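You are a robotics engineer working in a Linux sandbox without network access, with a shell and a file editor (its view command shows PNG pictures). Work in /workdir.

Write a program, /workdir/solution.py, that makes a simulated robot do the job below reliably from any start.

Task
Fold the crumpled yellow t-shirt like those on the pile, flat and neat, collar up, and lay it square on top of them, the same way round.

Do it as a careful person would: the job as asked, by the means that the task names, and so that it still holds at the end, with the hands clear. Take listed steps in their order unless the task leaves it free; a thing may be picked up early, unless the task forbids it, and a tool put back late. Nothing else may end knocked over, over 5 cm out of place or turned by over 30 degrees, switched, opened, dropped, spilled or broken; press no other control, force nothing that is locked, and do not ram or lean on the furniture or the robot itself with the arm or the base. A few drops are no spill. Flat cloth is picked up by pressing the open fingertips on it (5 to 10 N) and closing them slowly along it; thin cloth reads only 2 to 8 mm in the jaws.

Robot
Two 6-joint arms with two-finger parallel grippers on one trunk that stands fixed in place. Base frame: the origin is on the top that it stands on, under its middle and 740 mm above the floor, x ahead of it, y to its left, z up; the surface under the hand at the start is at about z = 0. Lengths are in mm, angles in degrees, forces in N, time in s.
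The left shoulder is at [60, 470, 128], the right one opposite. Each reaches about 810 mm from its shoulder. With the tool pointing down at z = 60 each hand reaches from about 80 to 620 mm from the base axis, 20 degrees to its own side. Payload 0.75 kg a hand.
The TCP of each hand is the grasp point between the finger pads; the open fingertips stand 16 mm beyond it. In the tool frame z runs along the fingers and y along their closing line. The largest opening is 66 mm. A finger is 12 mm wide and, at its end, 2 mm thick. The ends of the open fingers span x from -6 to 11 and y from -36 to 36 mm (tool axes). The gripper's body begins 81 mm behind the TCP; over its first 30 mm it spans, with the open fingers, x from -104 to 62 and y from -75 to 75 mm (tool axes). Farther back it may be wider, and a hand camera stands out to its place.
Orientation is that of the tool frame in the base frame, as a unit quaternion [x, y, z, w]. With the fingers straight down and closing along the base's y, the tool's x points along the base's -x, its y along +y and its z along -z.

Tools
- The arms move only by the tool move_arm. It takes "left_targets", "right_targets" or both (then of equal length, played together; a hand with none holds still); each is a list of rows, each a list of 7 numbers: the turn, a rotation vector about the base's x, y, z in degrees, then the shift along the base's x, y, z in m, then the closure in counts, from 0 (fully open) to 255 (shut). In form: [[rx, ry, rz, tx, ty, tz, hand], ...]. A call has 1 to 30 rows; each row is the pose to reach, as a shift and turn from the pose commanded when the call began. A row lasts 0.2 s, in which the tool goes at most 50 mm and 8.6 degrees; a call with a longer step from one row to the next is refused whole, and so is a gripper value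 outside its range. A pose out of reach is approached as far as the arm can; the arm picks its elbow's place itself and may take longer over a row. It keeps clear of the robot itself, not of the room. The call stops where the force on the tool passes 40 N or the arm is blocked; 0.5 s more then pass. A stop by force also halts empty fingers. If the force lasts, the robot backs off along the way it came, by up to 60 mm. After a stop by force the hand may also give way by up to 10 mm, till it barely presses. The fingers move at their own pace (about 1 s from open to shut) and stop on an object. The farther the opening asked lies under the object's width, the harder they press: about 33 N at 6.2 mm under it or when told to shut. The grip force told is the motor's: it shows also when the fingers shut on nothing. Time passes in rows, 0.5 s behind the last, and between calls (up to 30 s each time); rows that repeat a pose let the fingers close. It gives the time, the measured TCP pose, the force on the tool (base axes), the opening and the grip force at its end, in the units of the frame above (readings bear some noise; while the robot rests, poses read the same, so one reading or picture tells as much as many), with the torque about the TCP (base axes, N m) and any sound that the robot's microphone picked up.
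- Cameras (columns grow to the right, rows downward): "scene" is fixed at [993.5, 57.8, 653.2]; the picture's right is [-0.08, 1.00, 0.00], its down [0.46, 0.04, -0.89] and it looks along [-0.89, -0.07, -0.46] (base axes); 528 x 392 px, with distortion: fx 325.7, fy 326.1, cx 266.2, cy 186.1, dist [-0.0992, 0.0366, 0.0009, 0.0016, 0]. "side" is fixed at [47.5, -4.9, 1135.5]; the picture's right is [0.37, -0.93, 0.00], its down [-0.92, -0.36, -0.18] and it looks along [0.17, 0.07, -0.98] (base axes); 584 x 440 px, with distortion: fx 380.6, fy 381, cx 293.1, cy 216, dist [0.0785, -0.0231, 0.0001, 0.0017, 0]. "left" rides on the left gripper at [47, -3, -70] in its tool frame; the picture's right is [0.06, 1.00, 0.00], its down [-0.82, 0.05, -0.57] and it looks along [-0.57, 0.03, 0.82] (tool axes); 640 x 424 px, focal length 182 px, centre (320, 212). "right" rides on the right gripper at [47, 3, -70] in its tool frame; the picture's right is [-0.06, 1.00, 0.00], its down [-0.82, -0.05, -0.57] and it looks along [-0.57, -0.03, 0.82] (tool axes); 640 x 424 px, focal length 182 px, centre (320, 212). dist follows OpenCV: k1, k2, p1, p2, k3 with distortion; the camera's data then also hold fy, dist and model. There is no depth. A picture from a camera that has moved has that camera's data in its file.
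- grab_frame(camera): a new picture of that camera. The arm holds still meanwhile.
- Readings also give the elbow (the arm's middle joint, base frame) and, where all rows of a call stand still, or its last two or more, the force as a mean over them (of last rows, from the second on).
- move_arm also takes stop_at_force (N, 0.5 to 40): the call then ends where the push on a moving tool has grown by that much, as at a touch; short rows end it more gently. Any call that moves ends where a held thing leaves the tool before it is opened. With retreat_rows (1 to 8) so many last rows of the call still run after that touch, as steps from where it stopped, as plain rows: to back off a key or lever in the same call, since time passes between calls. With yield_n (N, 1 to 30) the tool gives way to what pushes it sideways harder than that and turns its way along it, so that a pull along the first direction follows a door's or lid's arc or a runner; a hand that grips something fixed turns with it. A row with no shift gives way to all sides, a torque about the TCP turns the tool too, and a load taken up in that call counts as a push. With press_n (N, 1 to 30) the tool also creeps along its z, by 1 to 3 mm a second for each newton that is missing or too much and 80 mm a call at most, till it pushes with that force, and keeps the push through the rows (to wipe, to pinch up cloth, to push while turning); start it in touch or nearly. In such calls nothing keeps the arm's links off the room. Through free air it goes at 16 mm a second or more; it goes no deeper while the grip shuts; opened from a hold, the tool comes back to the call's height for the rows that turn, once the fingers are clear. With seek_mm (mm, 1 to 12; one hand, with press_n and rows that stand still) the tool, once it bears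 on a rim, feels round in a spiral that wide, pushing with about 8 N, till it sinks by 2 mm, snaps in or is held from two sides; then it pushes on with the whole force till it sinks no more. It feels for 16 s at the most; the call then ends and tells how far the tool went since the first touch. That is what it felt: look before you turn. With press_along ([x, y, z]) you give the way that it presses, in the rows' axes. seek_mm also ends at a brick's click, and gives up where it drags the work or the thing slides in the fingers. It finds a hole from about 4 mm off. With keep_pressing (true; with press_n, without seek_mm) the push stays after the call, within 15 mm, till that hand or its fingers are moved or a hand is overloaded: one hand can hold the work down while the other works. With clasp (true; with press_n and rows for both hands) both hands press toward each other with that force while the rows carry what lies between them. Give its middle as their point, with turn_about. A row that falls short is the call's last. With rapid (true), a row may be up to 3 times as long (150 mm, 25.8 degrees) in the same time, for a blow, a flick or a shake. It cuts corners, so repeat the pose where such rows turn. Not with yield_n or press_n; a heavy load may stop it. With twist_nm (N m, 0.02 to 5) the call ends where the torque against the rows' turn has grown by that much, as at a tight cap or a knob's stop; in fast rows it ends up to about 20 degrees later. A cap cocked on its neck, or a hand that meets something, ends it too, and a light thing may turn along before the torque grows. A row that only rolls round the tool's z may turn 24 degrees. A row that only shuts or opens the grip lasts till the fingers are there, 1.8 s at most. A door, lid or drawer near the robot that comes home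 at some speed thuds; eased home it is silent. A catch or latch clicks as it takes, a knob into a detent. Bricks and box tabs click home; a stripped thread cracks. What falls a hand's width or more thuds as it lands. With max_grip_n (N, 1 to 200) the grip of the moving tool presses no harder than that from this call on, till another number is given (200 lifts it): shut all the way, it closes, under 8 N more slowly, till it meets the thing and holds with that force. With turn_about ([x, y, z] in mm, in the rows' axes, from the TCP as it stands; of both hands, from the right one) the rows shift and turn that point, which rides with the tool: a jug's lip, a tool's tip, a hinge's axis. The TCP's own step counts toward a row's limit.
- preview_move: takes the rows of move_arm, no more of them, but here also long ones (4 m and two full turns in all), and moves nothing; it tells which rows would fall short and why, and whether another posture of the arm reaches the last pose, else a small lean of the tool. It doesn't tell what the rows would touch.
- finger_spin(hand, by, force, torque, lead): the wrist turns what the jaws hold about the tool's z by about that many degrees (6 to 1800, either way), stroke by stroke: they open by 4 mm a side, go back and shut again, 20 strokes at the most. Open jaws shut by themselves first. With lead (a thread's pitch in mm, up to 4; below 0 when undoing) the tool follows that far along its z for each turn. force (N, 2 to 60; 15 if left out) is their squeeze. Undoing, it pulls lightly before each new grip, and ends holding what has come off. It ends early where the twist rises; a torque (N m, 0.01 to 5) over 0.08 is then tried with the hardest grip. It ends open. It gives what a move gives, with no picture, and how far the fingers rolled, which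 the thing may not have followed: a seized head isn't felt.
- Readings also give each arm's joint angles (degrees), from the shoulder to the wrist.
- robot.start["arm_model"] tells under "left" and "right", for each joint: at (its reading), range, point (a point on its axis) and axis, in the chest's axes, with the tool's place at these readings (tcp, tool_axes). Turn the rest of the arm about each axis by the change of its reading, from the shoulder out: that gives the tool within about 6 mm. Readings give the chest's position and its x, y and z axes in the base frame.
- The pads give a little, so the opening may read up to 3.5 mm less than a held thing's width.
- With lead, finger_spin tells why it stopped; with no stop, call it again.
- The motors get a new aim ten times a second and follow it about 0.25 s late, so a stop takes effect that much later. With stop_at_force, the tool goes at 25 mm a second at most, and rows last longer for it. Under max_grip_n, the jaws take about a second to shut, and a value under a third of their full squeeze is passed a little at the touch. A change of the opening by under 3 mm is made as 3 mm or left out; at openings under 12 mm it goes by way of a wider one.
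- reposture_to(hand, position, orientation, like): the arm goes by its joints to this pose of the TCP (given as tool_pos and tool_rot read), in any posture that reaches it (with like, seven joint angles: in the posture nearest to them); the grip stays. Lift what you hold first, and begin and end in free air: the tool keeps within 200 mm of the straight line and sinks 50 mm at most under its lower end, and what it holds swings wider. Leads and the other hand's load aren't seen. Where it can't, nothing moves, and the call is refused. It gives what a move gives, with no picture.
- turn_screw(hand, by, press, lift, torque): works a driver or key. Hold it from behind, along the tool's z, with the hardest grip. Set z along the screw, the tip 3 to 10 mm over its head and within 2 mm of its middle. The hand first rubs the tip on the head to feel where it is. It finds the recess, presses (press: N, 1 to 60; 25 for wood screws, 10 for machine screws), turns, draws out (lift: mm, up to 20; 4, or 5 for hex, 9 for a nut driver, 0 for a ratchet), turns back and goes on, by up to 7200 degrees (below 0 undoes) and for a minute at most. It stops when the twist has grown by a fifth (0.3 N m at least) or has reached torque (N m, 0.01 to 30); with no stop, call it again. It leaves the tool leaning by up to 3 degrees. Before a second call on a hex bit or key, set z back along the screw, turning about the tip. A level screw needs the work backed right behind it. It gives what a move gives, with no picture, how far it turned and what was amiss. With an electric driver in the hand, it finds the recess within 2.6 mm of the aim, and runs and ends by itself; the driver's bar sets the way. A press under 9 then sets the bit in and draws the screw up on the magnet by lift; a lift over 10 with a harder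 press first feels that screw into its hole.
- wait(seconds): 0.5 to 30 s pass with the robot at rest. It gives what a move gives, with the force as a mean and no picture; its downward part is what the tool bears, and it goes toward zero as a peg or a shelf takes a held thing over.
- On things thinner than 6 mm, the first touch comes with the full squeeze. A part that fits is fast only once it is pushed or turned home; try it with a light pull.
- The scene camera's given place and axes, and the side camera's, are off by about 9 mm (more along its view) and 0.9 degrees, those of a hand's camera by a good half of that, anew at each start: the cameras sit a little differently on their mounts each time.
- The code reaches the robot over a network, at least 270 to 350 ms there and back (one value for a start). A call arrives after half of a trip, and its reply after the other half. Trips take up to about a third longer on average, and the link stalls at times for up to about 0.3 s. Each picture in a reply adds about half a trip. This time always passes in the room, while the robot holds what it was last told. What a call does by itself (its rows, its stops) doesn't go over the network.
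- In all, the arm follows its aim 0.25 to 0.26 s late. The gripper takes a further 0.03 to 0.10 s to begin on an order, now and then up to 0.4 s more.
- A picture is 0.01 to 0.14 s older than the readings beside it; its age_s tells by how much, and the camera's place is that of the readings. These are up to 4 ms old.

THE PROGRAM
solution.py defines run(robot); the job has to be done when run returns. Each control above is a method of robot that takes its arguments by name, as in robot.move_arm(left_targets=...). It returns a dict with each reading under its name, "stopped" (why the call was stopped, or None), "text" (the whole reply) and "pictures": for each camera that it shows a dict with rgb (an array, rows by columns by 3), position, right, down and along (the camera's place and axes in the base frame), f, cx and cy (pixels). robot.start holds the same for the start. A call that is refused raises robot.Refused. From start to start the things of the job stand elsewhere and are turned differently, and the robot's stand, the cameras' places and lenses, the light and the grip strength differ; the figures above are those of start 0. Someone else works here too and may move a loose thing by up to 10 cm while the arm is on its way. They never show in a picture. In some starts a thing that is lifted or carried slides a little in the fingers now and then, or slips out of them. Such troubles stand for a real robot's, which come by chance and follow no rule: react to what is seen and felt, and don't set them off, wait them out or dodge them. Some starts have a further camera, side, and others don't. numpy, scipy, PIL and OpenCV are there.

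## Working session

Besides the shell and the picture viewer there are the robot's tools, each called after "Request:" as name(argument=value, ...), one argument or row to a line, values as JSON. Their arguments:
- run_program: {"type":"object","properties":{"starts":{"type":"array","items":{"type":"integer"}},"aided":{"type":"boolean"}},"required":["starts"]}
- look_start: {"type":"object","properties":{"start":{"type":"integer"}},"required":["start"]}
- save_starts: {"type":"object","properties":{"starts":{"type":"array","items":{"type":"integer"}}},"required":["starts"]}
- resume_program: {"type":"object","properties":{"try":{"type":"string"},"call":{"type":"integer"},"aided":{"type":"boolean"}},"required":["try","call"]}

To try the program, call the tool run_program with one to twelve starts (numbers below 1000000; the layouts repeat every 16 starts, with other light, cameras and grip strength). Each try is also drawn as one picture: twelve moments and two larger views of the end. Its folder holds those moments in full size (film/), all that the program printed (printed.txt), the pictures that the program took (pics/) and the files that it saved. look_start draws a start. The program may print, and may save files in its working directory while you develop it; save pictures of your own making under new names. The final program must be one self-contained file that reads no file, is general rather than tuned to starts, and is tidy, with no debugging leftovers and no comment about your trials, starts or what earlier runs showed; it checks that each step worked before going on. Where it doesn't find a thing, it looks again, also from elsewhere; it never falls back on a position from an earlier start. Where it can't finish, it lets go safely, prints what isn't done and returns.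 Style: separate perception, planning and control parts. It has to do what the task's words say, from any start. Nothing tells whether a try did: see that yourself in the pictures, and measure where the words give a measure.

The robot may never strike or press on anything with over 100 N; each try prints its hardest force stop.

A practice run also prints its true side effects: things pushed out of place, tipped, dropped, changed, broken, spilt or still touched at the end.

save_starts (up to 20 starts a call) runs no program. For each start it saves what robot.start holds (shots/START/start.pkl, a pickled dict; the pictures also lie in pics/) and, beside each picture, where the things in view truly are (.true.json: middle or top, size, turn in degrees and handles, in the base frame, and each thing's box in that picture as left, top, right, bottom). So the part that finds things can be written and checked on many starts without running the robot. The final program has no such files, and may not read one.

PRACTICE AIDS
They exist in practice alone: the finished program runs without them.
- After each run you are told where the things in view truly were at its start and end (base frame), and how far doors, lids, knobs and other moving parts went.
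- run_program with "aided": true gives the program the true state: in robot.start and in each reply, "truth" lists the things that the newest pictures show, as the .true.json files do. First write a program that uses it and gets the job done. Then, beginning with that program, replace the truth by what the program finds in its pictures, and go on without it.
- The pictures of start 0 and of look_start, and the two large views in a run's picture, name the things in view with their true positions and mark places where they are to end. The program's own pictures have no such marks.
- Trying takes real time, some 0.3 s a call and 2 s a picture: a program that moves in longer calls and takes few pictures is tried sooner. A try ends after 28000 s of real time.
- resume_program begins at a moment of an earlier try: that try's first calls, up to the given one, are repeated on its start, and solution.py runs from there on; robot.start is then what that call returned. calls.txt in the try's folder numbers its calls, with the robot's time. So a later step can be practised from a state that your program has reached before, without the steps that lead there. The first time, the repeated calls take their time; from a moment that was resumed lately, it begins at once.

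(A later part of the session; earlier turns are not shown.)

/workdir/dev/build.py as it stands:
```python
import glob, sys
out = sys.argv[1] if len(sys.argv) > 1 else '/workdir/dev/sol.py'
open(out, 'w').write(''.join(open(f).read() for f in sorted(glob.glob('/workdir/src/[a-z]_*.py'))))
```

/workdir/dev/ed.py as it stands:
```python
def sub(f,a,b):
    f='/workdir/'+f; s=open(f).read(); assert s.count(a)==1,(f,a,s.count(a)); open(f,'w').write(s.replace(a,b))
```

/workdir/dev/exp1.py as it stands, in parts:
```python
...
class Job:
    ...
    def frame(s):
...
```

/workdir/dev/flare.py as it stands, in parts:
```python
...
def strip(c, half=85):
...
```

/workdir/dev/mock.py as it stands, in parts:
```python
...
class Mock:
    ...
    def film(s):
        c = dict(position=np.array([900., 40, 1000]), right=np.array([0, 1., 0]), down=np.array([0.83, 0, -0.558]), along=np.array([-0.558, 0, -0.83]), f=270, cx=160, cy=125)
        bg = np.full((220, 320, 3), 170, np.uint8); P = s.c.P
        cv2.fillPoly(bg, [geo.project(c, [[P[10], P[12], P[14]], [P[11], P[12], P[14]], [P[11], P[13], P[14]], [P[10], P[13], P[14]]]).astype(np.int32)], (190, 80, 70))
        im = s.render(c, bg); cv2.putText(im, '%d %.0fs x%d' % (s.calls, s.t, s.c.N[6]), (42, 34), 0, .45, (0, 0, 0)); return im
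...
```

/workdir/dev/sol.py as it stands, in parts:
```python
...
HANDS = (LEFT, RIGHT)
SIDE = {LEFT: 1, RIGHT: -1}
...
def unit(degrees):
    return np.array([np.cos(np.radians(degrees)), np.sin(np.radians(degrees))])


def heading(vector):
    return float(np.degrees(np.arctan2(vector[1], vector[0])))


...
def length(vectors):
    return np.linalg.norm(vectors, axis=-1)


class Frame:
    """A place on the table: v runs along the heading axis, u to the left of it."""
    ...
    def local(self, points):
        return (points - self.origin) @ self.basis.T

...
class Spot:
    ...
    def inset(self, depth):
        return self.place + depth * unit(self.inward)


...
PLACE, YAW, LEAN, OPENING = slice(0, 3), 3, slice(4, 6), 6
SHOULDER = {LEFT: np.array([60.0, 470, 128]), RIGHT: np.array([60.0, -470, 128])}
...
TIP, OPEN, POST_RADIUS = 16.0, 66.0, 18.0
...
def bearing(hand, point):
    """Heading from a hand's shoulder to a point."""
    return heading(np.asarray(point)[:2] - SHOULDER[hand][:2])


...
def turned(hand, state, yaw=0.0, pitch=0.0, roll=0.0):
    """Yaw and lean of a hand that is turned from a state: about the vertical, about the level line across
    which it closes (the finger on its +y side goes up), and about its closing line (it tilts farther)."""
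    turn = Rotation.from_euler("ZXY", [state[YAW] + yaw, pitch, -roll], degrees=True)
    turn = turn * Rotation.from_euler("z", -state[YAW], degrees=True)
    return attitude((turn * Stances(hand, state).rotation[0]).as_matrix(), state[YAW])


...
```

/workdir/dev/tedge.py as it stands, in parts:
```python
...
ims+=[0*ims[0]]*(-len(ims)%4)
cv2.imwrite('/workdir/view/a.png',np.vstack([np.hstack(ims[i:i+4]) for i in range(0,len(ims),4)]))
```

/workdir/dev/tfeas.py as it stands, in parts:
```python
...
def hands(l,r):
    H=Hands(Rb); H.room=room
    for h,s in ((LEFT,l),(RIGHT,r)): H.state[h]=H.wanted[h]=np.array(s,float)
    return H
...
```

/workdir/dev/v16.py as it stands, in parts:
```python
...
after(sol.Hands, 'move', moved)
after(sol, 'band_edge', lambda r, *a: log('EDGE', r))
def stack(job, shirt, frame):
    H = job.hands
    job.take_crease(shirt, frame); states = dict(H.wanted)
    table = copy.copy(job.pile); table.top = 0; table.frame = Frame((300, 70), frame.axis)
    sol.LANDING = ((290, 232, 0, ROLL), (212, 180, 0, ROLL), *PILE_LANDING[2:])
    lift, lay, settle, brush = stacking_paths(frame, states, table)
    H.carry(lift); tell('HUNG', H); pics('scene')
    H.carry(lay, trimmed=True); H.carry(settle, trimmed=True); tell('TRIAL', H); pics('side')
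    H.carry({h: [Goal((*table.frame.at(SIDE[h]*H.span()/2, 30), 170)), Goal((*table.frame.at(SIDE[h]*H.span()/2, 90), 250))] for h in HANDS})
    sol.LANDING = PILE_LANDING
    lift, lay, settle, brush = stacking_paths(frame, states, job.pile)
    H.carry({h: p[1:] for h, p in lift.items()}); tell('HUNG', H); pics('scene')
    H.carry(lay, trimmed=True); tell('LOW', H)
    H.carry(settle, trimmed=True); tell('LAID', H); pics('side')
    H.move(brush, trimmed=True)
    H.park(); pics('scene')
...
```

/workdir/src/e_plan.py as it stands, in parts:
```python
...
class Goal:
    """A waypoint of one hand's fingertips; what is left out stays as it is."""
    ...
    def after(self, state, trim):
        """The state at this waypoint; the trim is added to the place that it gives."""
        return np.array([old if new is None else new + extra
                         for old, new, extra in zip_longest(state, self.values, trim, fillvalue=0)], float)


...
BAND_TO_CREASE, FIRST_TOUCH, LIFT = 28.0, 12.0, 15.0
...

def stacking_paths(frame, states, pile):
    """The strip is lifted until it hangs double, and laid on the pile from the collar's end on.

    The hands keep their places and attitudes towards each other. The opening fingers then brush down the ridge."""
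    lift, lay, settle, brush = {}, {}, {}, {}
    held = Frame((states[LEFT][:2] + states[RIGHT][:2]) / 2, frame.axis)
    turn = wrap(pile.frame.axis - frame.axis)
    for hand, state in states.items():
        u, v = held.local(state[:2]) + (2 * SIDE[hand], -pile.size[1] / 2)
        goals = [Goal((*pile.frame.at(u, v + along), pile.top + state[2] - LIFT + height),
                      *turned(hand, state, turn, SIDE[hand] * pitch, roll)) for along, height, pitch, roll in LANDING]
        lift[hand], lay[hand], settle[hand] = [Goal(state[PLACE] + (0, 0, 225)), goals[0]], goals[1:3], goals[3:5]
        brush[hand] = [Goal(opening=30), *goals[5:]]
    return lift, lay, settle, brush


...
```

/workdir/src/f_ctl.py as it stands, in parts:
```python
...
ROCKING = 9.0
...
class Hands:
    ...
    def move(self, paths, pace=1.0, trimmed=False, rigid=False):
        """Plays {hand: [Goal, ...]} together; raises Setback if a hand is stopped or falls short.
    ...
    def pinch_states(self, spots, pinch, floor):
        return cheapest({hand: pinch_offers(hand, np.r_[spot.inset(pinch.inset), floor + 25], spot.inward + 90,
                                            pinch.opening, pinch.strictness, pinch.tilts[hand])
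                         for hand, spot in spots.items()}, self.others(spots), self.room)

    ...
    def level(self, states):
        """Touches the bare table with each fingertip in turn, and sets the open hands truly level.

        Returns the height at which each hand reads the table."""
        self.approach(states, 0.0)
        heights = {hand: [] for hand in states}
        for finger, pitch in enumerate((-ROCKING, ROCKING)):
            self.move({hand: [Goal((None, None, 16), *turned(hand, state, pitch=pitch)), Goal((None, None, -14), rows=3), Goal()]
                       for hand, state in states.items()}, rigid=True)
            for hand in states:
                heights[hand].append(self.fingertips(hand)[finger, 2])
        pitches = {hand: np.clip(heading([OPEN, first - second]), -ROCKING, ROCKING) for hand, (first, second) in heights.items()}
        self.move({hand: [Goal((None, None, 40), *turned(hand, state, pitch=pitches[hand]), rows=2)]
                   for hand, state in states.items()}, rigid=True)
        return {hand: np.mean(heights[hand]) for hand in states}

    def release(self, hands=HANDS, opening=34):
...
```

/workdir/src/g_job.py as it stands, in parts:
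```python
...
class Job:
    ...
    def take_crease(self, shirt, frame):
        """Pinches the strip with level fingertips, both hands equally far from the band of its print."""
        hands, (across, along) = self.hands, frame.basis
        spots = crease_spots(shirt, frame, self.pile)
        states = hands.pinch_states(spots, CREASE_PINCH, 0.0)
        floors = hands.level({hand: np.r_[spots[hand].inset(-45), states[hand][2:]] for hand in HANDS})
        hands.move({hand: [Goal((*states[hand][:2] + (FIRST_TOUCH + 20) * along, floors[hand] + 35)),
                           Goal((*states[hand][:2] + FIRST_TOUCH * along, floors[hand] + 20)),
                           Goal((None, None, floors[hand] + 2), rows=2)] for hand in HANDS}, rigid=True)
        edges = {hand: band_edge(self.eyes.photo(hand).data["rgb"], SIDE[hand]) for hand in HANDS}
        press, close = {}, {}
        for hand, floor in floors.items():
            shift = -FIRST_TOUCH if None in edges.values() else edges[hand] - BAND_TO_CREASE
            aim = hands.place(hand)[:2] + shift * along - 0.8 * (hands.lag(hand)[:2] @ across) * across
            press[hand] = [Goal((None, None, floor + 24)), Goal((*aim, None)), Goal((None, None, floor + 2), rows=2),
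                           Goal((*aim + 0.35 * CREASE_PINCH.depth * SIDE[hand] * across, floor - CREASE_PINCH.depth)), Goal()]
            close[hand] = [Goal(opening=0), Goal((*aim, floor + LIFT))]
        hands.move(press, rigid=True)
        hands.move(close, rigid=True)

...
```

```bash
cd /workdir; sleep 45; cat /tmp/m{16,24,26}.txt; for s in 16 24 26; do sed -n '/STRIP/,$p' mock/m_start$s/log.txt | grep -v '^  #' | cut -c1-300; done
```

```text
MOCK overstretch 29
MOCK overstretch 29
MOCK overstretch 27
MOCK overstretch 24
MOCK overstretch 20
MOCK overstretch 18
MOCK overstretch 19
MOCK overstretch 19
MOCK overstretch 18
MOCK overstretch 18
MOCK overstretch 18
MOCK overstretch 19
MOCK overstretch 19
MOCK overstretch 19
MOCK overstretch 19
MOCK overstretch 19
MOCK overstretch 20
MOCK overstretch 20
MOCK overstretch 20
MOCK overstretch 19
MOCK overstretch 19
MOCK overstretch 19
MOCK overstretch 19
MOCK overstretch 19
MOCK overstretch 19
MOCK overstretch 20
MOCK overstretch 21
MOCK overstretch 21
MOCK overstretch 22
MOCK overstretch 22
MOCK overstretch 22
MOCK overstretch 22
MOCK overstretch 22
MOCK overstretch 22
MOCK overstretch 22
MOCK overstretch 22
MOCK overstretch 22
MOCK overstretch 22
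MOCK overstretch 22
MOCK overstretch 21
MOCK overstretch 23
MOCK overstretch 23
MOCK overstretch 23
MOCK overstretch 22
MOCK overstretch 22
MOCK overstretch 22
MOCK overstretch 22
MOCK overstretch 23
MOCK overstretch 23
MOCK overstretch 23
MOCK overstretch 23
MOCK overstretch 23
MOCK overstretch 24
MOCK overstretch 24
MOCK reach left [268. 191.  40.] 220.9917907110116 [ -44.   -3.  149. -116.   18.  147.]
MOCK reach left [268. 191.  30.] 218.75532595792163 [ -44.   -0.  149. -123.   19.  155.]
MOCK reach left [268. 191.  20.] 216.95717021627453 [ -44.    2.  149. -129.   21.  161.]
MOCK reach left [268. 191.  10.] 215.60829015033372 [ -44.    5.  150. -134.   23.  167.]
MOCK reach left [268. 191.  10.] 215.60829015033372 [ -44.    5.  150. -134.   23.  167.]
MOCK overstretch 27
MOCK overstretch 25
MOCK overstretch 22
MOCK overstretch 22
MOCK overstretch 22
MOCK overstretch 22
MOCK overstretch 22
MOCK overstretch 23
MOCK overstretch 27
MOCK overstretch 30
MOCK overstretch 31
MOCK overstretch 33
MOCK overstretch 34
MOCK overstretch 34
MOCK overstretch 33
MOCK overstretch 31
MOCK overstretch 29
MOCK overstretch 27
MOCK overstretch 26
MOCK overstretch 26
MOCK overstretch 26
MOCK overstretch 26
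MOCK overstretch 26
MOCK overstretch 26
MOCK overstretch 26
MOCK overstretch 26
MOCK overstretch 26
MOCK overstretch 27
MOCK overstretch 28
MOCK overstretch 28
MOCK overstretch 28
MOCK overstretch 27
MOCK overstretch 26
MOCK overstretch 25
MOCK overstretch 25
MOCK overstretch 25
MOCK overstretch 25
MOCK overstretch 25
MOCK overstretch 25
MOCK overstretch 25
MOCK overstretch 25
MOCK overstretch 25
MOCK overstretch 25
MOCK overstretch 25
MOCK overstretch 25
MOCK overstretch 25
MOCK overstretch 25
MOCK overstretch 24
Not done: the shirt's edges are off the pile's
mock 16 sim 138 real 136
MOCK overstretch 25
MOCK overstretch 25
MOCK overstretch 23
MOCK overstretch 19
MOCK overstretch 19
MOCK overstretch 25
MOCK overstretch 26
MOCK overstretch 27
MOCK overstretch 27
MOCK overstretch 27
MOCK overstretch 27
MOCK overstretch 27
MOCK overstretch 27
MOCK overstretch 27
MOCK overstretch 27
MOCK overstretch 27
MOCK overstretch 27
MOCK overstretch 27
MOCK overstretch 27
MOCK overstretch 18
MOCK overstretch 24
MOCK overstretch 25
MOCK overstretch 25
MOCK overstretch 25
MOCK overstretch 25
MOCK overstretch 25
MOCK overstretch 25
MOCK overstretch 25
MOCK overstretch 25
MOCK overstretch 25
MOCK overstretch 25
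MOCK overstretch 26
MOCK overstretch 26
MOCK overstretch 26
MOCK reach left [262. 198.  27.] 215.17899305758496 [ -42.   -0.  150. -114.   22.  142.]
MOCK reach left [261. 197.  40.] 209.9402062952933 [ -45.   -4.  151. -123.   17.  151.]
MOCK reach left [261. 197.  30.] 207.58470871576088 [ -45.   -2.  151. -130.   18.  159.]
MOCK reach left [261. 197.  20.] 205.68892134945983 [ -45.    1.  152. -136.   20.  166.]
MOCK reach left [261. 197.  10.] 204.2656442948771 [ -45.    3.  152. -141.   23.  171.]
MOCK reach left [261. 197.  10.] 204.2656442948771 [ -45.    3.  152. -141.   23.  171.]
MOCK reach left [262. 198.  35.] 214.90637457871264 [ -43.   -3.  150. -112.   20.  141.]
MOCK reach left [288. 106.  12.] 300.59546899736245 [ -50.   14.  132. -113.   18.  132.]
MOCK reach left [288. 106.  12.] 300.59546899736245 [ -50.   14.  132. -113.   18.  132.]
MOCK reach left [288. 106.  12.] 300.5954657980711 [ -50.   14.  132. -113.   18.  132.]
MOCK overstretch 33
MOCK overstretch 31
MOCK overstretch 28
MOCK overstretch 28
MOCK overstretch 28
MOCK overstretch 28
MOCK overstretch 28
MOCK overstretch 30
MOCK overstretch 32
MOCK overstretch 34
MOCK overstretch 37
MOCK overstretch 39
MOCK overstretch 40
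MOCK overstretch 40
MOCK overstretch 40
MOCK overstretch 39
MOCK overstretch 38
MOCK overstretch 37
MOCK overstretch 36
MOCK overstretch 35
MOCK overstretch 33
MOCK overstretch 32
MOCK overstretch 32
MOCK overstretch 32
MOCK overstretch 32
MOCK overstretch 32
MOCK overstretch 32
MOCK overstretch 32
MOCK overstretch 33
MOCK overstretch 34
MOCK overstretch 34
MOCK overstretch 34
MOCK overstretch 35
MOCK overstretch 35
MOCK overstretch 36
MOCK overstretch 37
MOCK overstretch 38
MOCK overstretch 39
MOCK overstretch 39
MOCK overstretch 39
MOCK overstretch 39
MOCK overstretch 38
MOCK overstretch 37
MOCK overstretch 36
MOCK overstretch 35
MOCK overstretch 34
MOCK overstretch 34
MOCK overstretch 33
MOCK overstretch 33
MOCK overstretch 32
MOCK overstretch 32
Not done: the collar is not in the middle
mock 24 sim 151 real 147
STRIP [113.  10.] 13 [-83.  83.] [-86.  85.] [-85.  86.] [-88.  88.] [-91.  89.] neck [ 20. 420.] ["the collar is not in the strip's middle"]
PILE red [ 133. -254.] 1.6 [177. 216.] 64
LEVEL | [273. 183. -14. -73.   3. -45.] lag [ 0. -0. 14.] pitch -8.9/-9.0 z 0.0 10.3 F [ 0.  0. 28.] 66.0 | [333. -71. -14. 105.   4.  22.] lag [-0.  0. 14.] pitch -8.9/-9.0 z -0.0 10.3 F [ 0.  0. 28.] 66.0
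LEVEL | [273. 183. -14. -80.  17. -41.] lag [ 0.  0. 14.] pitch 8.9/9.0 z 10.3 0.0 F [ 0.  0. 28.] 66.0 | [333. -71. -14. 102. -13.  18.] lag [ 0.  0. 14.] pitch 8.9/9.0 z 10.3 -0.0 F [ 0.  0. 28.] 66.0
LEVEL | [273. 183.  40. -77.  10. -43.] lag [ 0.  0. -0.] pitch 0.1/-0.0 z 39.6 39.5 F [0 0 0] 66.0 | [333. -71.  40. 103.  -5.  19.] lag [ 0.  0. -0.] pitch 0.1/-0.0 z 39.7 39.6 F [0 0 0] 66.0
TAKE_CREASE | [303. 109.   2. -77.  10. -43.] lag [ 0. -0.  0.] pitch -0.0/-0.0 z 2.2 2.2 F [0 0 0] 66.0 | [327.   8.   2. 103.  -5.  19.] lag [0. 0. 2.] pitch -0.0/-0.0 z 4.0 4.0 F [0. 0. 4.] 66.0
EDGE None
EDGE None
TAKE_CREASE | [290. 108.  -7. -77.  10. -43.] lag [-0. -0. 11.] pitch -0.0/-0.0 z 4.0 4.0 F [ 0.  0. 22.] 66.0 | [316.   3.  -7. 103.  -5.  19.] lag [ 0. -0. 10.] pitch -0.0/-0.0 z 3.0 3.0 F [ 0.  0. 20.] 66.0
EDGE None
EDGE None
CHECK None None
TAKE_CREASE | [291. 106.  15. -77.  10. -43.] lag [ 0.  0. -0.] pitch -0.0/-0.0 z 14.7 14.7 F [0 0 0] 10.0 | [315.   6.  15. 103.  -5.  19.] lag [-0.  0. -0.] pitch -0.0/-0.0 z 14.7 14.7 F [0 0 0] 7.5
HUNG | [465. 165. 232. -77.  10. -43.] lag [-1. -0.  0.] pitch -0.0/-0.0 z 232.0 232.0 F [0 0 0] 10.0 | [490.  60. 232. 103.  20.  44.] lag [-1. -0.  0.] pitch -24.8/-26.6 z 216.8 247.3 F [0 0 0] 7.5
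TRIAL | [205. 102.  20. -77.   5. -38.] lag [0. 0. 0.] pitch -3.4/-3.4 z 18.0 21.9 F [0 0 0] 10.0 | [229.  -2.  19. 103.  -5.  24.] lag [0. 0. 0.] pitch -1.1/-1.1 z 19.2 20.5 F [0 0 0] 7.5
HUNG | [ 275. -196.  252. -107.   36.  -47.] lag [0. 1. 0.] pitch 35.2/40.5 z 275.5 228.9 F [0 0 0] 10.0 | [ 278. -303.  252.  100.   42.   23.] lag [0. 1. 0.] pitch -35.2/-40.5 z 228.9 275.5 F [0 0 0] 7.5
LOW | [  80. -202.  118.  -88.   -4.  -44.] lag [ 0. -0.  0.] pitch -4.3/-4.5 z 116.1 121.1 F [0 0 0] 10.0 | [  83. -309.  118.   92.   -1.   20.] lag [0. 0. 0.] pitch -0.1/-0.0 z 118.5 118.7 F [0 0 0] 7.5
LAID | [  46. -202.   84.  -88.   -9.  -39.] lag [0. 0. 0.] pitch -9.0/-9.1 z 78.9 89.3 F [0 0 0] 10.0 | [  49. -310.   84.   92.    9.   20.] lag [0. 0. 0.] pitch -9.6/-9.7 z 78.5 89.6 F [0 0 0] 7.5
PILE yellow [ 123. -272.] 1.6 [204. 224.] 91
RESULT [-18. -11.] 0 [204. 224.] 0.91 neck [ 14. 118.] rise 26 ["the shirt's edges are off the pile's"]
ATTEMPT ["the shirt's edges are off the pile's"]
END ["the shirt's edges are off the pile's"]
STRIP [113.  13.] 15 [-82.  84.] [-85.  85.] [-85.  84.] [-86.  86.] [-86.  87.] neck [ 18. 418.] []
PILE red [ 133. -252.] 1.4 [176. 215.] 67
LEVEL | [265. 189. -14. -71.   5. -44.] lag [-0.  0. 14.] pitch -8.9/-9.0 z 0.0 10.3 F [ 0.  0. 28.] 66.0 | [333. -61. -14. 109.  -3.  41.] lag [-0.  0. 14.] pitch -8.9/-9.0 z 0.0 10.4 F [ 0.  0. 28.] 66.0
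LEVEL | [265. 189. -14. -78.  19. -41.] lag [-0.  0. 14.] pitch 8.9/9.0 z 10.3 0.0 F [ 0.  0. 28.] 66.0 | [333. -61. -14. 102. -18.  37.] lag [-0. -0. 14.] pitch 8.9/9.0 z 10.4 0.0 F [ 0.  0. 28.] 66.0
LEVEL | [265. 189.  40. -75.  12. -42.] lag [-0. -0. -0.] pitch 0.1/-0.0 z 39.6 39.5 F [0 0 0] 66.0 | [333. -61.  40. 105. -11.  39.] lag [ 0.  0. -0.] pitch 0.1/-0.0 z 39.6 39.5 F [0 0 0] 66.0
TAKE_CREASE | [302.  97.   2. -75.  12. -42.] lag [0. 0. 0.] pitch -0.0/-0.0 z 2.2 2.2 F [0 0 0] 66.0 | [319.  36.   2. 105. -11.  39.] lag [0. 0. 2.] pitch -0.0/-0.0 z 4.0 4.0 F [0. 0. 4.] 66.0
EDGE None
EDGE None
TAKE_CREASE | [290.  97.  -7. -75.  12. -42.] lag [-0.  0. 13.] pitch -0.0/-0.0 z 6.0 6.0 F [ 0.  0. 26.] 66.0 | [308.  31.  -7. 105. -11.  39.] lag [ 0. -0. 10.] pitch -0.0/-0.0 z 3.0 3.0 F [ 0.  0. 20.] 66.0
EDGE None
EDGE None
CHECK None None
TAKE_CREASE | [291.  94.  15. -75.  12. -42.] lag [ 0.  0. -0.] pitch -0.0/-0.0 z 14.7 14.7 F [0 0 0] 9.0 | [308.  33.  15. 105. -11.  39.] lag [-0.  0. -0.] pitch -0.0/-0.0 z 14.8 14.8 F [0 0 0] 7.5
HUNG | [467. 150. 232. -75.  14. -53.] lag [-1. -0. -0.] pitch -0.0/-0.0 z 232.0 232.0 F [0 0 0] 9.0 | [485.  86. 232. 105.   2.  64.] lag [-1. -0.  0.] pitch -14.4/-14.8 z 223.6 240.5 F [0 0 0] 7.5
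TRIAL | [209.  80.  20. -75.   7. -37.] lag [0. 0. 0.] pitch -3.3/-3.3 z 18.1 21.8 F [0 0 0] 9.0 | [227.  15.  20. 105. -11.  44.] lag [0. 0. 0.] pitch -1.2/-1.2 z 19.3 20.7 F [0 0 0] 7.5
HUNG | [ 276. -215.  255.  -99.   20.  -55.] lag [0. 1. 0.] pitch 22.2/23.5 z 268.8 241.9 F [0 0 0] 9.0 | [ 278. -283.  255.  101.   13.   52.] lag [0. 1. 0.] pitch -18.8/-19.6 z 244.1 266.7 F [0 0 0] 7.5
LOW | [  81. -221.  121.  -89.    1.  -44.] lag [1. 0. 0.] pitch 0.1/-0.0 z 121.9 121.8 F [0 0 0] 9.0 | [  82. -288.  121.   91.  -16.   40.] lag [1. 0. 1.] pitch 13.2/13.6 z 129.6 114.1 F [0 0 0] 7.5
LAID | [  47. -221.   87.  -89.   -9.  -44.] lag [0. 0. 0.] pitch -8.9/-9.0 z 81.9 92.3 F [0 0 0] 9.0 | [  48. -288.   87.   91.   14.   30.] lag [ 0. -0.  0.] pitch -13.6/-13.9 z 79.1 95.1 F [0 0 0] 7.5
PILE yellow [ 132. -265.] -5.5 [176. 234.] 82
RESULT [-13.  -1.] -7 [176. 234.] 0.96 neck [ 22. 121.] rise 15 ['the collar is not in the middle']
ATTEMPT ['the collar is not in the middle']
END ['the collar is not in the middle']
STRIP [95. 37.] 10 [-87.  87.] [-87.  86.] [-86.  86.] [-85.  86.] [-84.  86.] neck [  0. 423.] []
PILE red [ 133. -252.] 1.5 [178. 215.] 66
LEVEL | [269. 199. -14. -76.   1. -49.] lag [ 0. -0. 14.] pitch -8.9/-9.0 z -0.0 10.3 F [ 0.  0. 28.] 66.0 | [313. -59. -14. 101.   4.  25.] lag [-0.  0. 14.] pitch -8.9/-9.0 z -0.0 10.3 F [ 0.  0. 28.] 66.0
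LEVEL | [269. 199. -14. -85.  15. -46.] lag [-0.  0. 14.] pitch 8.9/9.0 z 10.3 -0.0 F [ 0.  0. 28.] 66.0 | [313. -59. -14.  98. -12.  22.] lag [-0.  0. 14.] pitch 8.9/9.0 z 10.3 -0.0 F [ 0.  0. 28.] 66.0
LEVEL | [269. 199.  40. -80.   8. -47.] lag [-0.  0. -0.] pitch 0.1/-0.0 z 39.6 39.5 F [0 0 0] 66.0 | [313. -59.  40. 100.  -4.  24.] lag [ 0.  0. -0.] pitch 0.1/-0.0 z 39.7 39.6 F [0 0 0] 66.0
TAKE_CREASE | [296. 114.   2. -80.   8. -47.] lag [0. 0. 2.] pitch -0.0/-0.0 z 4.0 4.0 F [0. 0. 4.] 66.0 | [310.  30.   2. 100.  -4.  24.] lag [ 0. -0.  1.] pitch -0.0/-0.0 z 3.0 3.0 F [0. 0. 2.] 66.0
EDGE None
EDGE None
TAKE_CREASE | [283. 116. -12. -80.   8. -47.] lag [ 0. -0. 16.] pitch -0.0/-0.0 z 4.0 4.0 F [ 0.  0. 32.] 66.0 | [299.  24. -12. 100.  -4.  24.] lag [-0. -0. 17.] pitch -0.0/-0.0 z 5.0 5.0 F [ 0.  0. 34.] 66.0
EDGE None
EDGE None
CHECK None None
TAKE_CREASE | [284. 112.  15. -80.   8. -47.] lag [-0.  0. -0.] pitch -0.0/-0.0 z 14.7 14.7 F [0 0 0] 11.0 | [298.  29.  15. 100.  -4.  24.] lag [-0. -0. -0.] pitch -0.0/-0.0 z 14.7 14.7 F [0 0 0] 7.0
HUNG | [473. 144. 232. -80.  10. -58.] lag [-1. -0.  0.] pitch -0.0/-0.0 z 232.0 232.0 F [0 0 0] 11.0 | [487.  57. 232. 100.   9.  50.] lag [-1. -0.  0.] pitch -14.7/-15.1 z 223.3 240.7 F [0 0 0] 7.0
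TRIAL | [209.  99.  20. -80.   3. -42.] lag [0. 0. 0.] pitch -3.7/-3.7 z 17.8 22.1 F [0 0 0] 11.0 | [223.  13.  20. 100.  -4.  29.] lag [0. 0. 0.] pitch -0.8/-0.8 z 19.5 20.4 F [0 0 0] 7.0
HUNG | [ 276. -205.  254. -100.   14.  -59.] lag [0. 1. 0.] pitch 18.8/19.6 z 265.5 243.0 F [0 0 0] 11.0 | [ 279. -293.  254.   98.   16.   36.] lag [ 0.  1. -0.] pitch -18.8/-19.6 z 243.0 265.5 F [0 0 0] 7.0
LOW | [  81. -210.  120.  -89.    1.  -53.] lag [1. 0. 1.] pitch -0.0/-0.1 z 120.8 120.8 F [0 0 0] 11.0 | [  83. -298.  120.   91.   -1.   19.] lag [ 1. -0.  0.] pitch 0.1/0.1 z 120.8 120.7 F [0 0 0] 7.0
LAID | [  47. -210.   86.  -89.   -9.  -43.] lag [0. 0. 0.] pitch -8.8/-8.9 z 81.0 91.3 F [0 0 0] 11.0 | [  49. -298.   86.   91.    9.   24.] lag [0. 0. 0.] pitch -9.5/-9.7 z 80.6 91.6 F [0 0 0] 7.0
```

```bash
cd /workdir; python3 - <<'E'
import sys; sys.path.insert(0,'dev')
from ed import sub
sub('src/e_plan.py','''def stacking_paths(''','''def swung_aside(hand, state, frame):
    """The same posture of the arm, swung about its shoulder until the fingertips are beside the strip."""
    turns = SIDE[hand] * np.arange(60)
    places = SHOULDER[hand][:2] + length(state[:2] - SHOULDER[hand][:2]) * unit(bearing(hand, state) + turns).T
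    first = np.argmax(np.abs(frame.local(places)[:, 0]) > 135)
    yaw, lean = turned(hand, state, yaw=turns[first])
    return np.r_[places[first], state[2], yaw, lean, state[OPENING]]


def stacking_paths(''')
sub('src/f_ctl.py','''        """Touches the bare table with each fingertip in turn, and sets the open hands truly level.

        Returns the height at which each hand reads the table."""''','''        """Touches the bare table with each open fingertip in turn.

        Returns the height at which each hand reads the table, and the pitch that sets its fingertips truly level."""''')
sub('src/f_ctl.py','''        pitches = {hand: np.clip(heading([OPEN, first - second]), -ROCKING, ROCKING) for hand, (first, second) in heights.items()}
        self.move({hand: [Goal((None, None, 40), *turned(hand, state, pitch=pitches[hand]), rows=2)]
                   for hand, state in states.items()}, rigid=True)
        return {hand: np.mean(heights[hand]) for hand in states}
''','''        return ({hand: np.mean(heights[hand]) for hand in states},
                {hand: np.clip(heading([OPEN, first - second]), -ROCKING, ROCKING) for hand, (first, second) in heights.items()})
''')
sub('src/g_job.py','''        floors = hands.level({hand: np.r_[spots[hand].inset(-45), states[hand][2:]] for hand in HANDS})
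        hands.move({hand: [Goal((*states[hand][:2] + (FIRST_TOUCH + 20) * along, floors[hand] + 35)),
''','''        floors, pitches = hands.level({hand: swung_aside(hand, states[hand], frame) for hand in HANDS})
        hands.move({hand: [Goal((None, None, 55)),
                           Goal((*states[hand][:2] + (FIRST_TOUCH + 20) * along, 50),
                                *turned(hand, states[hand], pitch=pitches[hand])),
''')
sub('dev/v16.py',"Frame((300, 70), frame.axis)","Frame((258, -10), 0)")
sub('dev/v16.py',"after(sol, 'band_edge'","after(sol.Hands, 'level', lambda r, *a: log('LEVELS', *['%.1f' % v for d in r for v in d.values()]))\nafter(sol, 'band_edge'")
E
python3 dev/build.py
for s in 16 24 26; do (python3 dev/mock.py $s dev/v16.py "flat=(330,100,10,True)" 2>&1 | grep -v overstretch > /tmp/m$s.txt  &) ; done; sleep 160; cat /tmp/m{16,24,26}.txt;  for s in 16 24 26; do sed -n '/STRIP/,$p' mock/m_start$s/log.txt | grep -E 'LEVEL|HUNG|TRIAL|RESULT|ERROR|SETBACK' | sed -e 's/lag \[[^]]*\]//g' -e 's/F \[[^]]*\]//g' | cut -c1-300; done
```

```text
MOCK reach left [408. 231.  40.] 289.1838455650845 [ -30.    7.  134. -118.   12.  142.]
MOCK reach left [408. 231.  30.] 287.4783776375323 [ -30.    9.  135. -126.   13.  150.]
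MOCK reach left [408. 231.  20.] 286.11245810415977 [ -30.   11.  135. -133.   14.  157.]
MOCK reach left [408. 231.  10.] 285.0909675098486 [ -30.   13.  135. -139.   16.  163.]
MOCK reach left [408. 231.  10.] 285.0909675098486 [ -30.   13.  135. -139.   16.  163.]
MOCK reach left [408. 231.  45.] 290.0605317047236 [ -30.    7.  134. -113.   11.  137.]
Not done: the shirt is not folded and stacked; the collar does not show at the shirt's far end
mock 16 sim 140 real 148
LEVEL | [415. 225. -14. -50.  20. -40.]  pitch -8.9/-9.0 z 0.0 10.3  66.0 | [415. -64. -14.  92.   8.  20.]  pitch -8.9/-9.0 z -0.0 10.3  66.0
LEVEL | [415. 225. -14. -57.  32. -31.]  pitch 8.9/9.0 z 10.3 0.0  66.0 | [415. -64. -14.  89.  -9.  20.]  pitch 8.9/9.0 z 10.3 -0.0  66.0
LEVELS 0.0 -0.0 -0.0 -0.0
HUNG | [440.  44. 232. -90.  -0. -44.]  pitch -0.0/-0.0 z 232.0 232.0  10.0 | [440. -64. 232.  90.   0.  25.]  pitch -0.0/-0.0 z 232.1 232.1  7.5
TRIAL | [173.  44.  20. -90.  -0. -44.]  pitch -0.0/-0.0 z 19.9 19.9  10.0 | [173. -64.  20.  90.   0.  20.]  pitch -0.0/-0.0 z 20.0 20.0  7.5
HUNG | [ 275. -196.  252. -107.   36.  -47.]  pitch 35.2/40.5 z 275.5 229.0  10.0 | [ 278. -303.  252.  100.   42.   23.]  pitch -35.2/-40.5 z 228.9 275.4  7.5
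SETBACK in packet_faults : the collar does not show at the shirt's far end
SETBACK in fold_and_stack : the collar does not show at the shirt's far end
LEVEL | [440. 247. -14. -43.  25. -37.]  pitch -8.9/-9.0 z 0.0 10.3  66.0 | [429. -48. -14.  94.   7.  40.]  pitch -8.9/-9.0 z 0.0 10.4  66.0
LEVEL | [440. 247. -14. -50.  35. -27.]  pitch 8.9/9.0 z 10.3 0.0  66.0 | [429. -48. -14.  87.  -8.  40.]  pitch 8.9/9.0 z 10.4 0.0  66.0
LEVELS 0.0 0.0 -0.0 -0.0
HUNG | [440.  24. 232. -90.  -0. -55.]  pitch -0.0/-0.0 z 232.1 232.1  9.0 | [440. -44. 232.  90.   0.  51.]  pitch -0.0/-0.0 z 232.1 232.1  7.5
TRIAL | [173.  24.  20. -90.  -0. -44.]  pitch -0.0/-0.0 z 20.0 20.0  9.0 | [173. -44.  20.  90.   0.  40.]  pitch -0.0/-0.0 z 20.0 20.0  7.5
HUNG | [ 276. -215.  255.  -99.   15.  -60.]  pitch 18.8/19.6 z 266.6 244.1  9.0 | [ 278. -283.  255.  101.   13.   52.]  pitch -18.8/-19.6 z 244.1 266.6  7.5
LEVEL | [406. 228. -14. -53.  20. -44.]  pitch -8.9/-9.0 z -0.0 10.3  66.0 | [419. -50. -14.  86.  11.  23.]  pitch -8.9/-9.0 z -0.0 10.3  66.0
LEVEL | [406. 228. -14. -62.  32. -37.]  pitch 8.9/9.0 z 10.3 -0.0  66.0 | [419. -50. -14.  83.  -6.  25.]  pitch 8.9/9.0 z 10.3 -0.0  66.0
LEVELS -0.0 -0.0 -0.0 -0.0
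HUNG | [441.  34. 232. -90.  -0. -59.]  pitch -0.0/-0.0 z 232.0 232.0  11.0 | [441. -54. 232.  90.   0.  35.]  pitch -0.0/-0.0 z 232.0 232.0  7.0
TRIAL | [173.  34.  20. -90.  -5. -48.]  pitch -4.4/-4.4 z 17.4 22.4  11.0 | [173. -54.  20.  90.   0.  24.]  pitch -0.0/-0.0 z 19.9 19.9  7.0
```

```bash
cd /workdir; python3 - <<'E'
import sys; sys.path.insert(0,'dev')
from ed import sub
sub('src/f_ctl.py','floor + 25], spot.inward','floor + 10], spot.inward')
import cv2
im=cv2.imread('mock/m_start16/film.png'); cv2.imwrite('view/a.png', im[-450:])
E
python3 dev/build.py; cp dev/v16.py solution.py; cat /tmp/m{24,26}.txt
```

```text
MOCK reach left [433. 253.  27.] 300.868834745311 [ -24.   11.  132. -112.   15.  131.]
MOCK reach left [432. 252.  40.] 297.2652118530989 [ -27.    9.  133. -125.    9.  146.]
MOCK reach left [432. 252.  30.] 295.6063721426937 [ -27.   10.  133. -135.   11.  156.]
MOCK reach left [432. 252.  20.] 294.2781818699132 [ -27.   12.  133. -142.   12.  163.]
MOCK reach left [432. 252.  10.] 293.28513327129065 [ -27.   14.  133. -147.   14.  168.]
MOCK reach left [432. 252.  10.] 293.28513327129065 [ -27.   14.  133. -147.   14.  168.]
MOCK reach left [432. 252.  45.] 298.11813379109316 [ -27.    8.  132. -120.    9.  141.]
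MOCK reach left [288. 106.  12.] 300.59546899657624 [ -50.   14.  132. -113.   18.  132.]
MOCK reach left [288. 106.  12.] 300.59546899657624 [ -50.   14.  132. -113.   18.  132.]
MOCK reach left [288. 106.  12.] 300.5954657973223 [ -50.   14.  132. -113.   18.  132.]
Not done: the shirt is not folded and stacked; the collar does not show at the shirt's far end
mock 24 sim 153 real 171
MOCK reach left [400. 236.  27.] 279.8689089581311 [ -24.   11.  136. -114.   25.  142.]
MOCK reach left [399. 235.  40.] 273.75269565989504 [ -27.    7.  138. -123.   20.  152.]
MOCK reach left [399. 235.  30.] 272.3247271847776 [ -27.    9.  138. -127.   22.  157.]
MOCK reach left [399. 235.  20.] 271.25813479316713 [ -27.   11.  138. -132.   23.  162.]
MOCK reach left [399. 235.  10.] 270.55719237653335 [ -27.   13.  138. -135.   25.  166.]
MOCK reach left [399. 235.  10.] 270.55719237653335 [ -27.   13.  138. -135.   25.  166.]
MOCK reach left [399. 235.  44.] 274.51173014320733 [ -27.    7.  137. -120.   20.  149.]
MOCK reach left [282. 122.  21.] 283.9225946870087 [ -46.   12.  135. -110.   27.  138.]
MOCK reach left [282. 126.   7.] 279.52039689513674 [ -45.   15.  136. -115.   29.  144.]
MOCK reach left [282. 126.   7.] 279.52039689513674 [ -45.   15.  136. -115.   29.  144.]
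MOCK reach left [282. 126.   7.] 279.52039533171717 [ -45.   15.  136. -115.   29.  144.]
The shirt lies folded on the pile.
mock 26 sim 161 real 170
```

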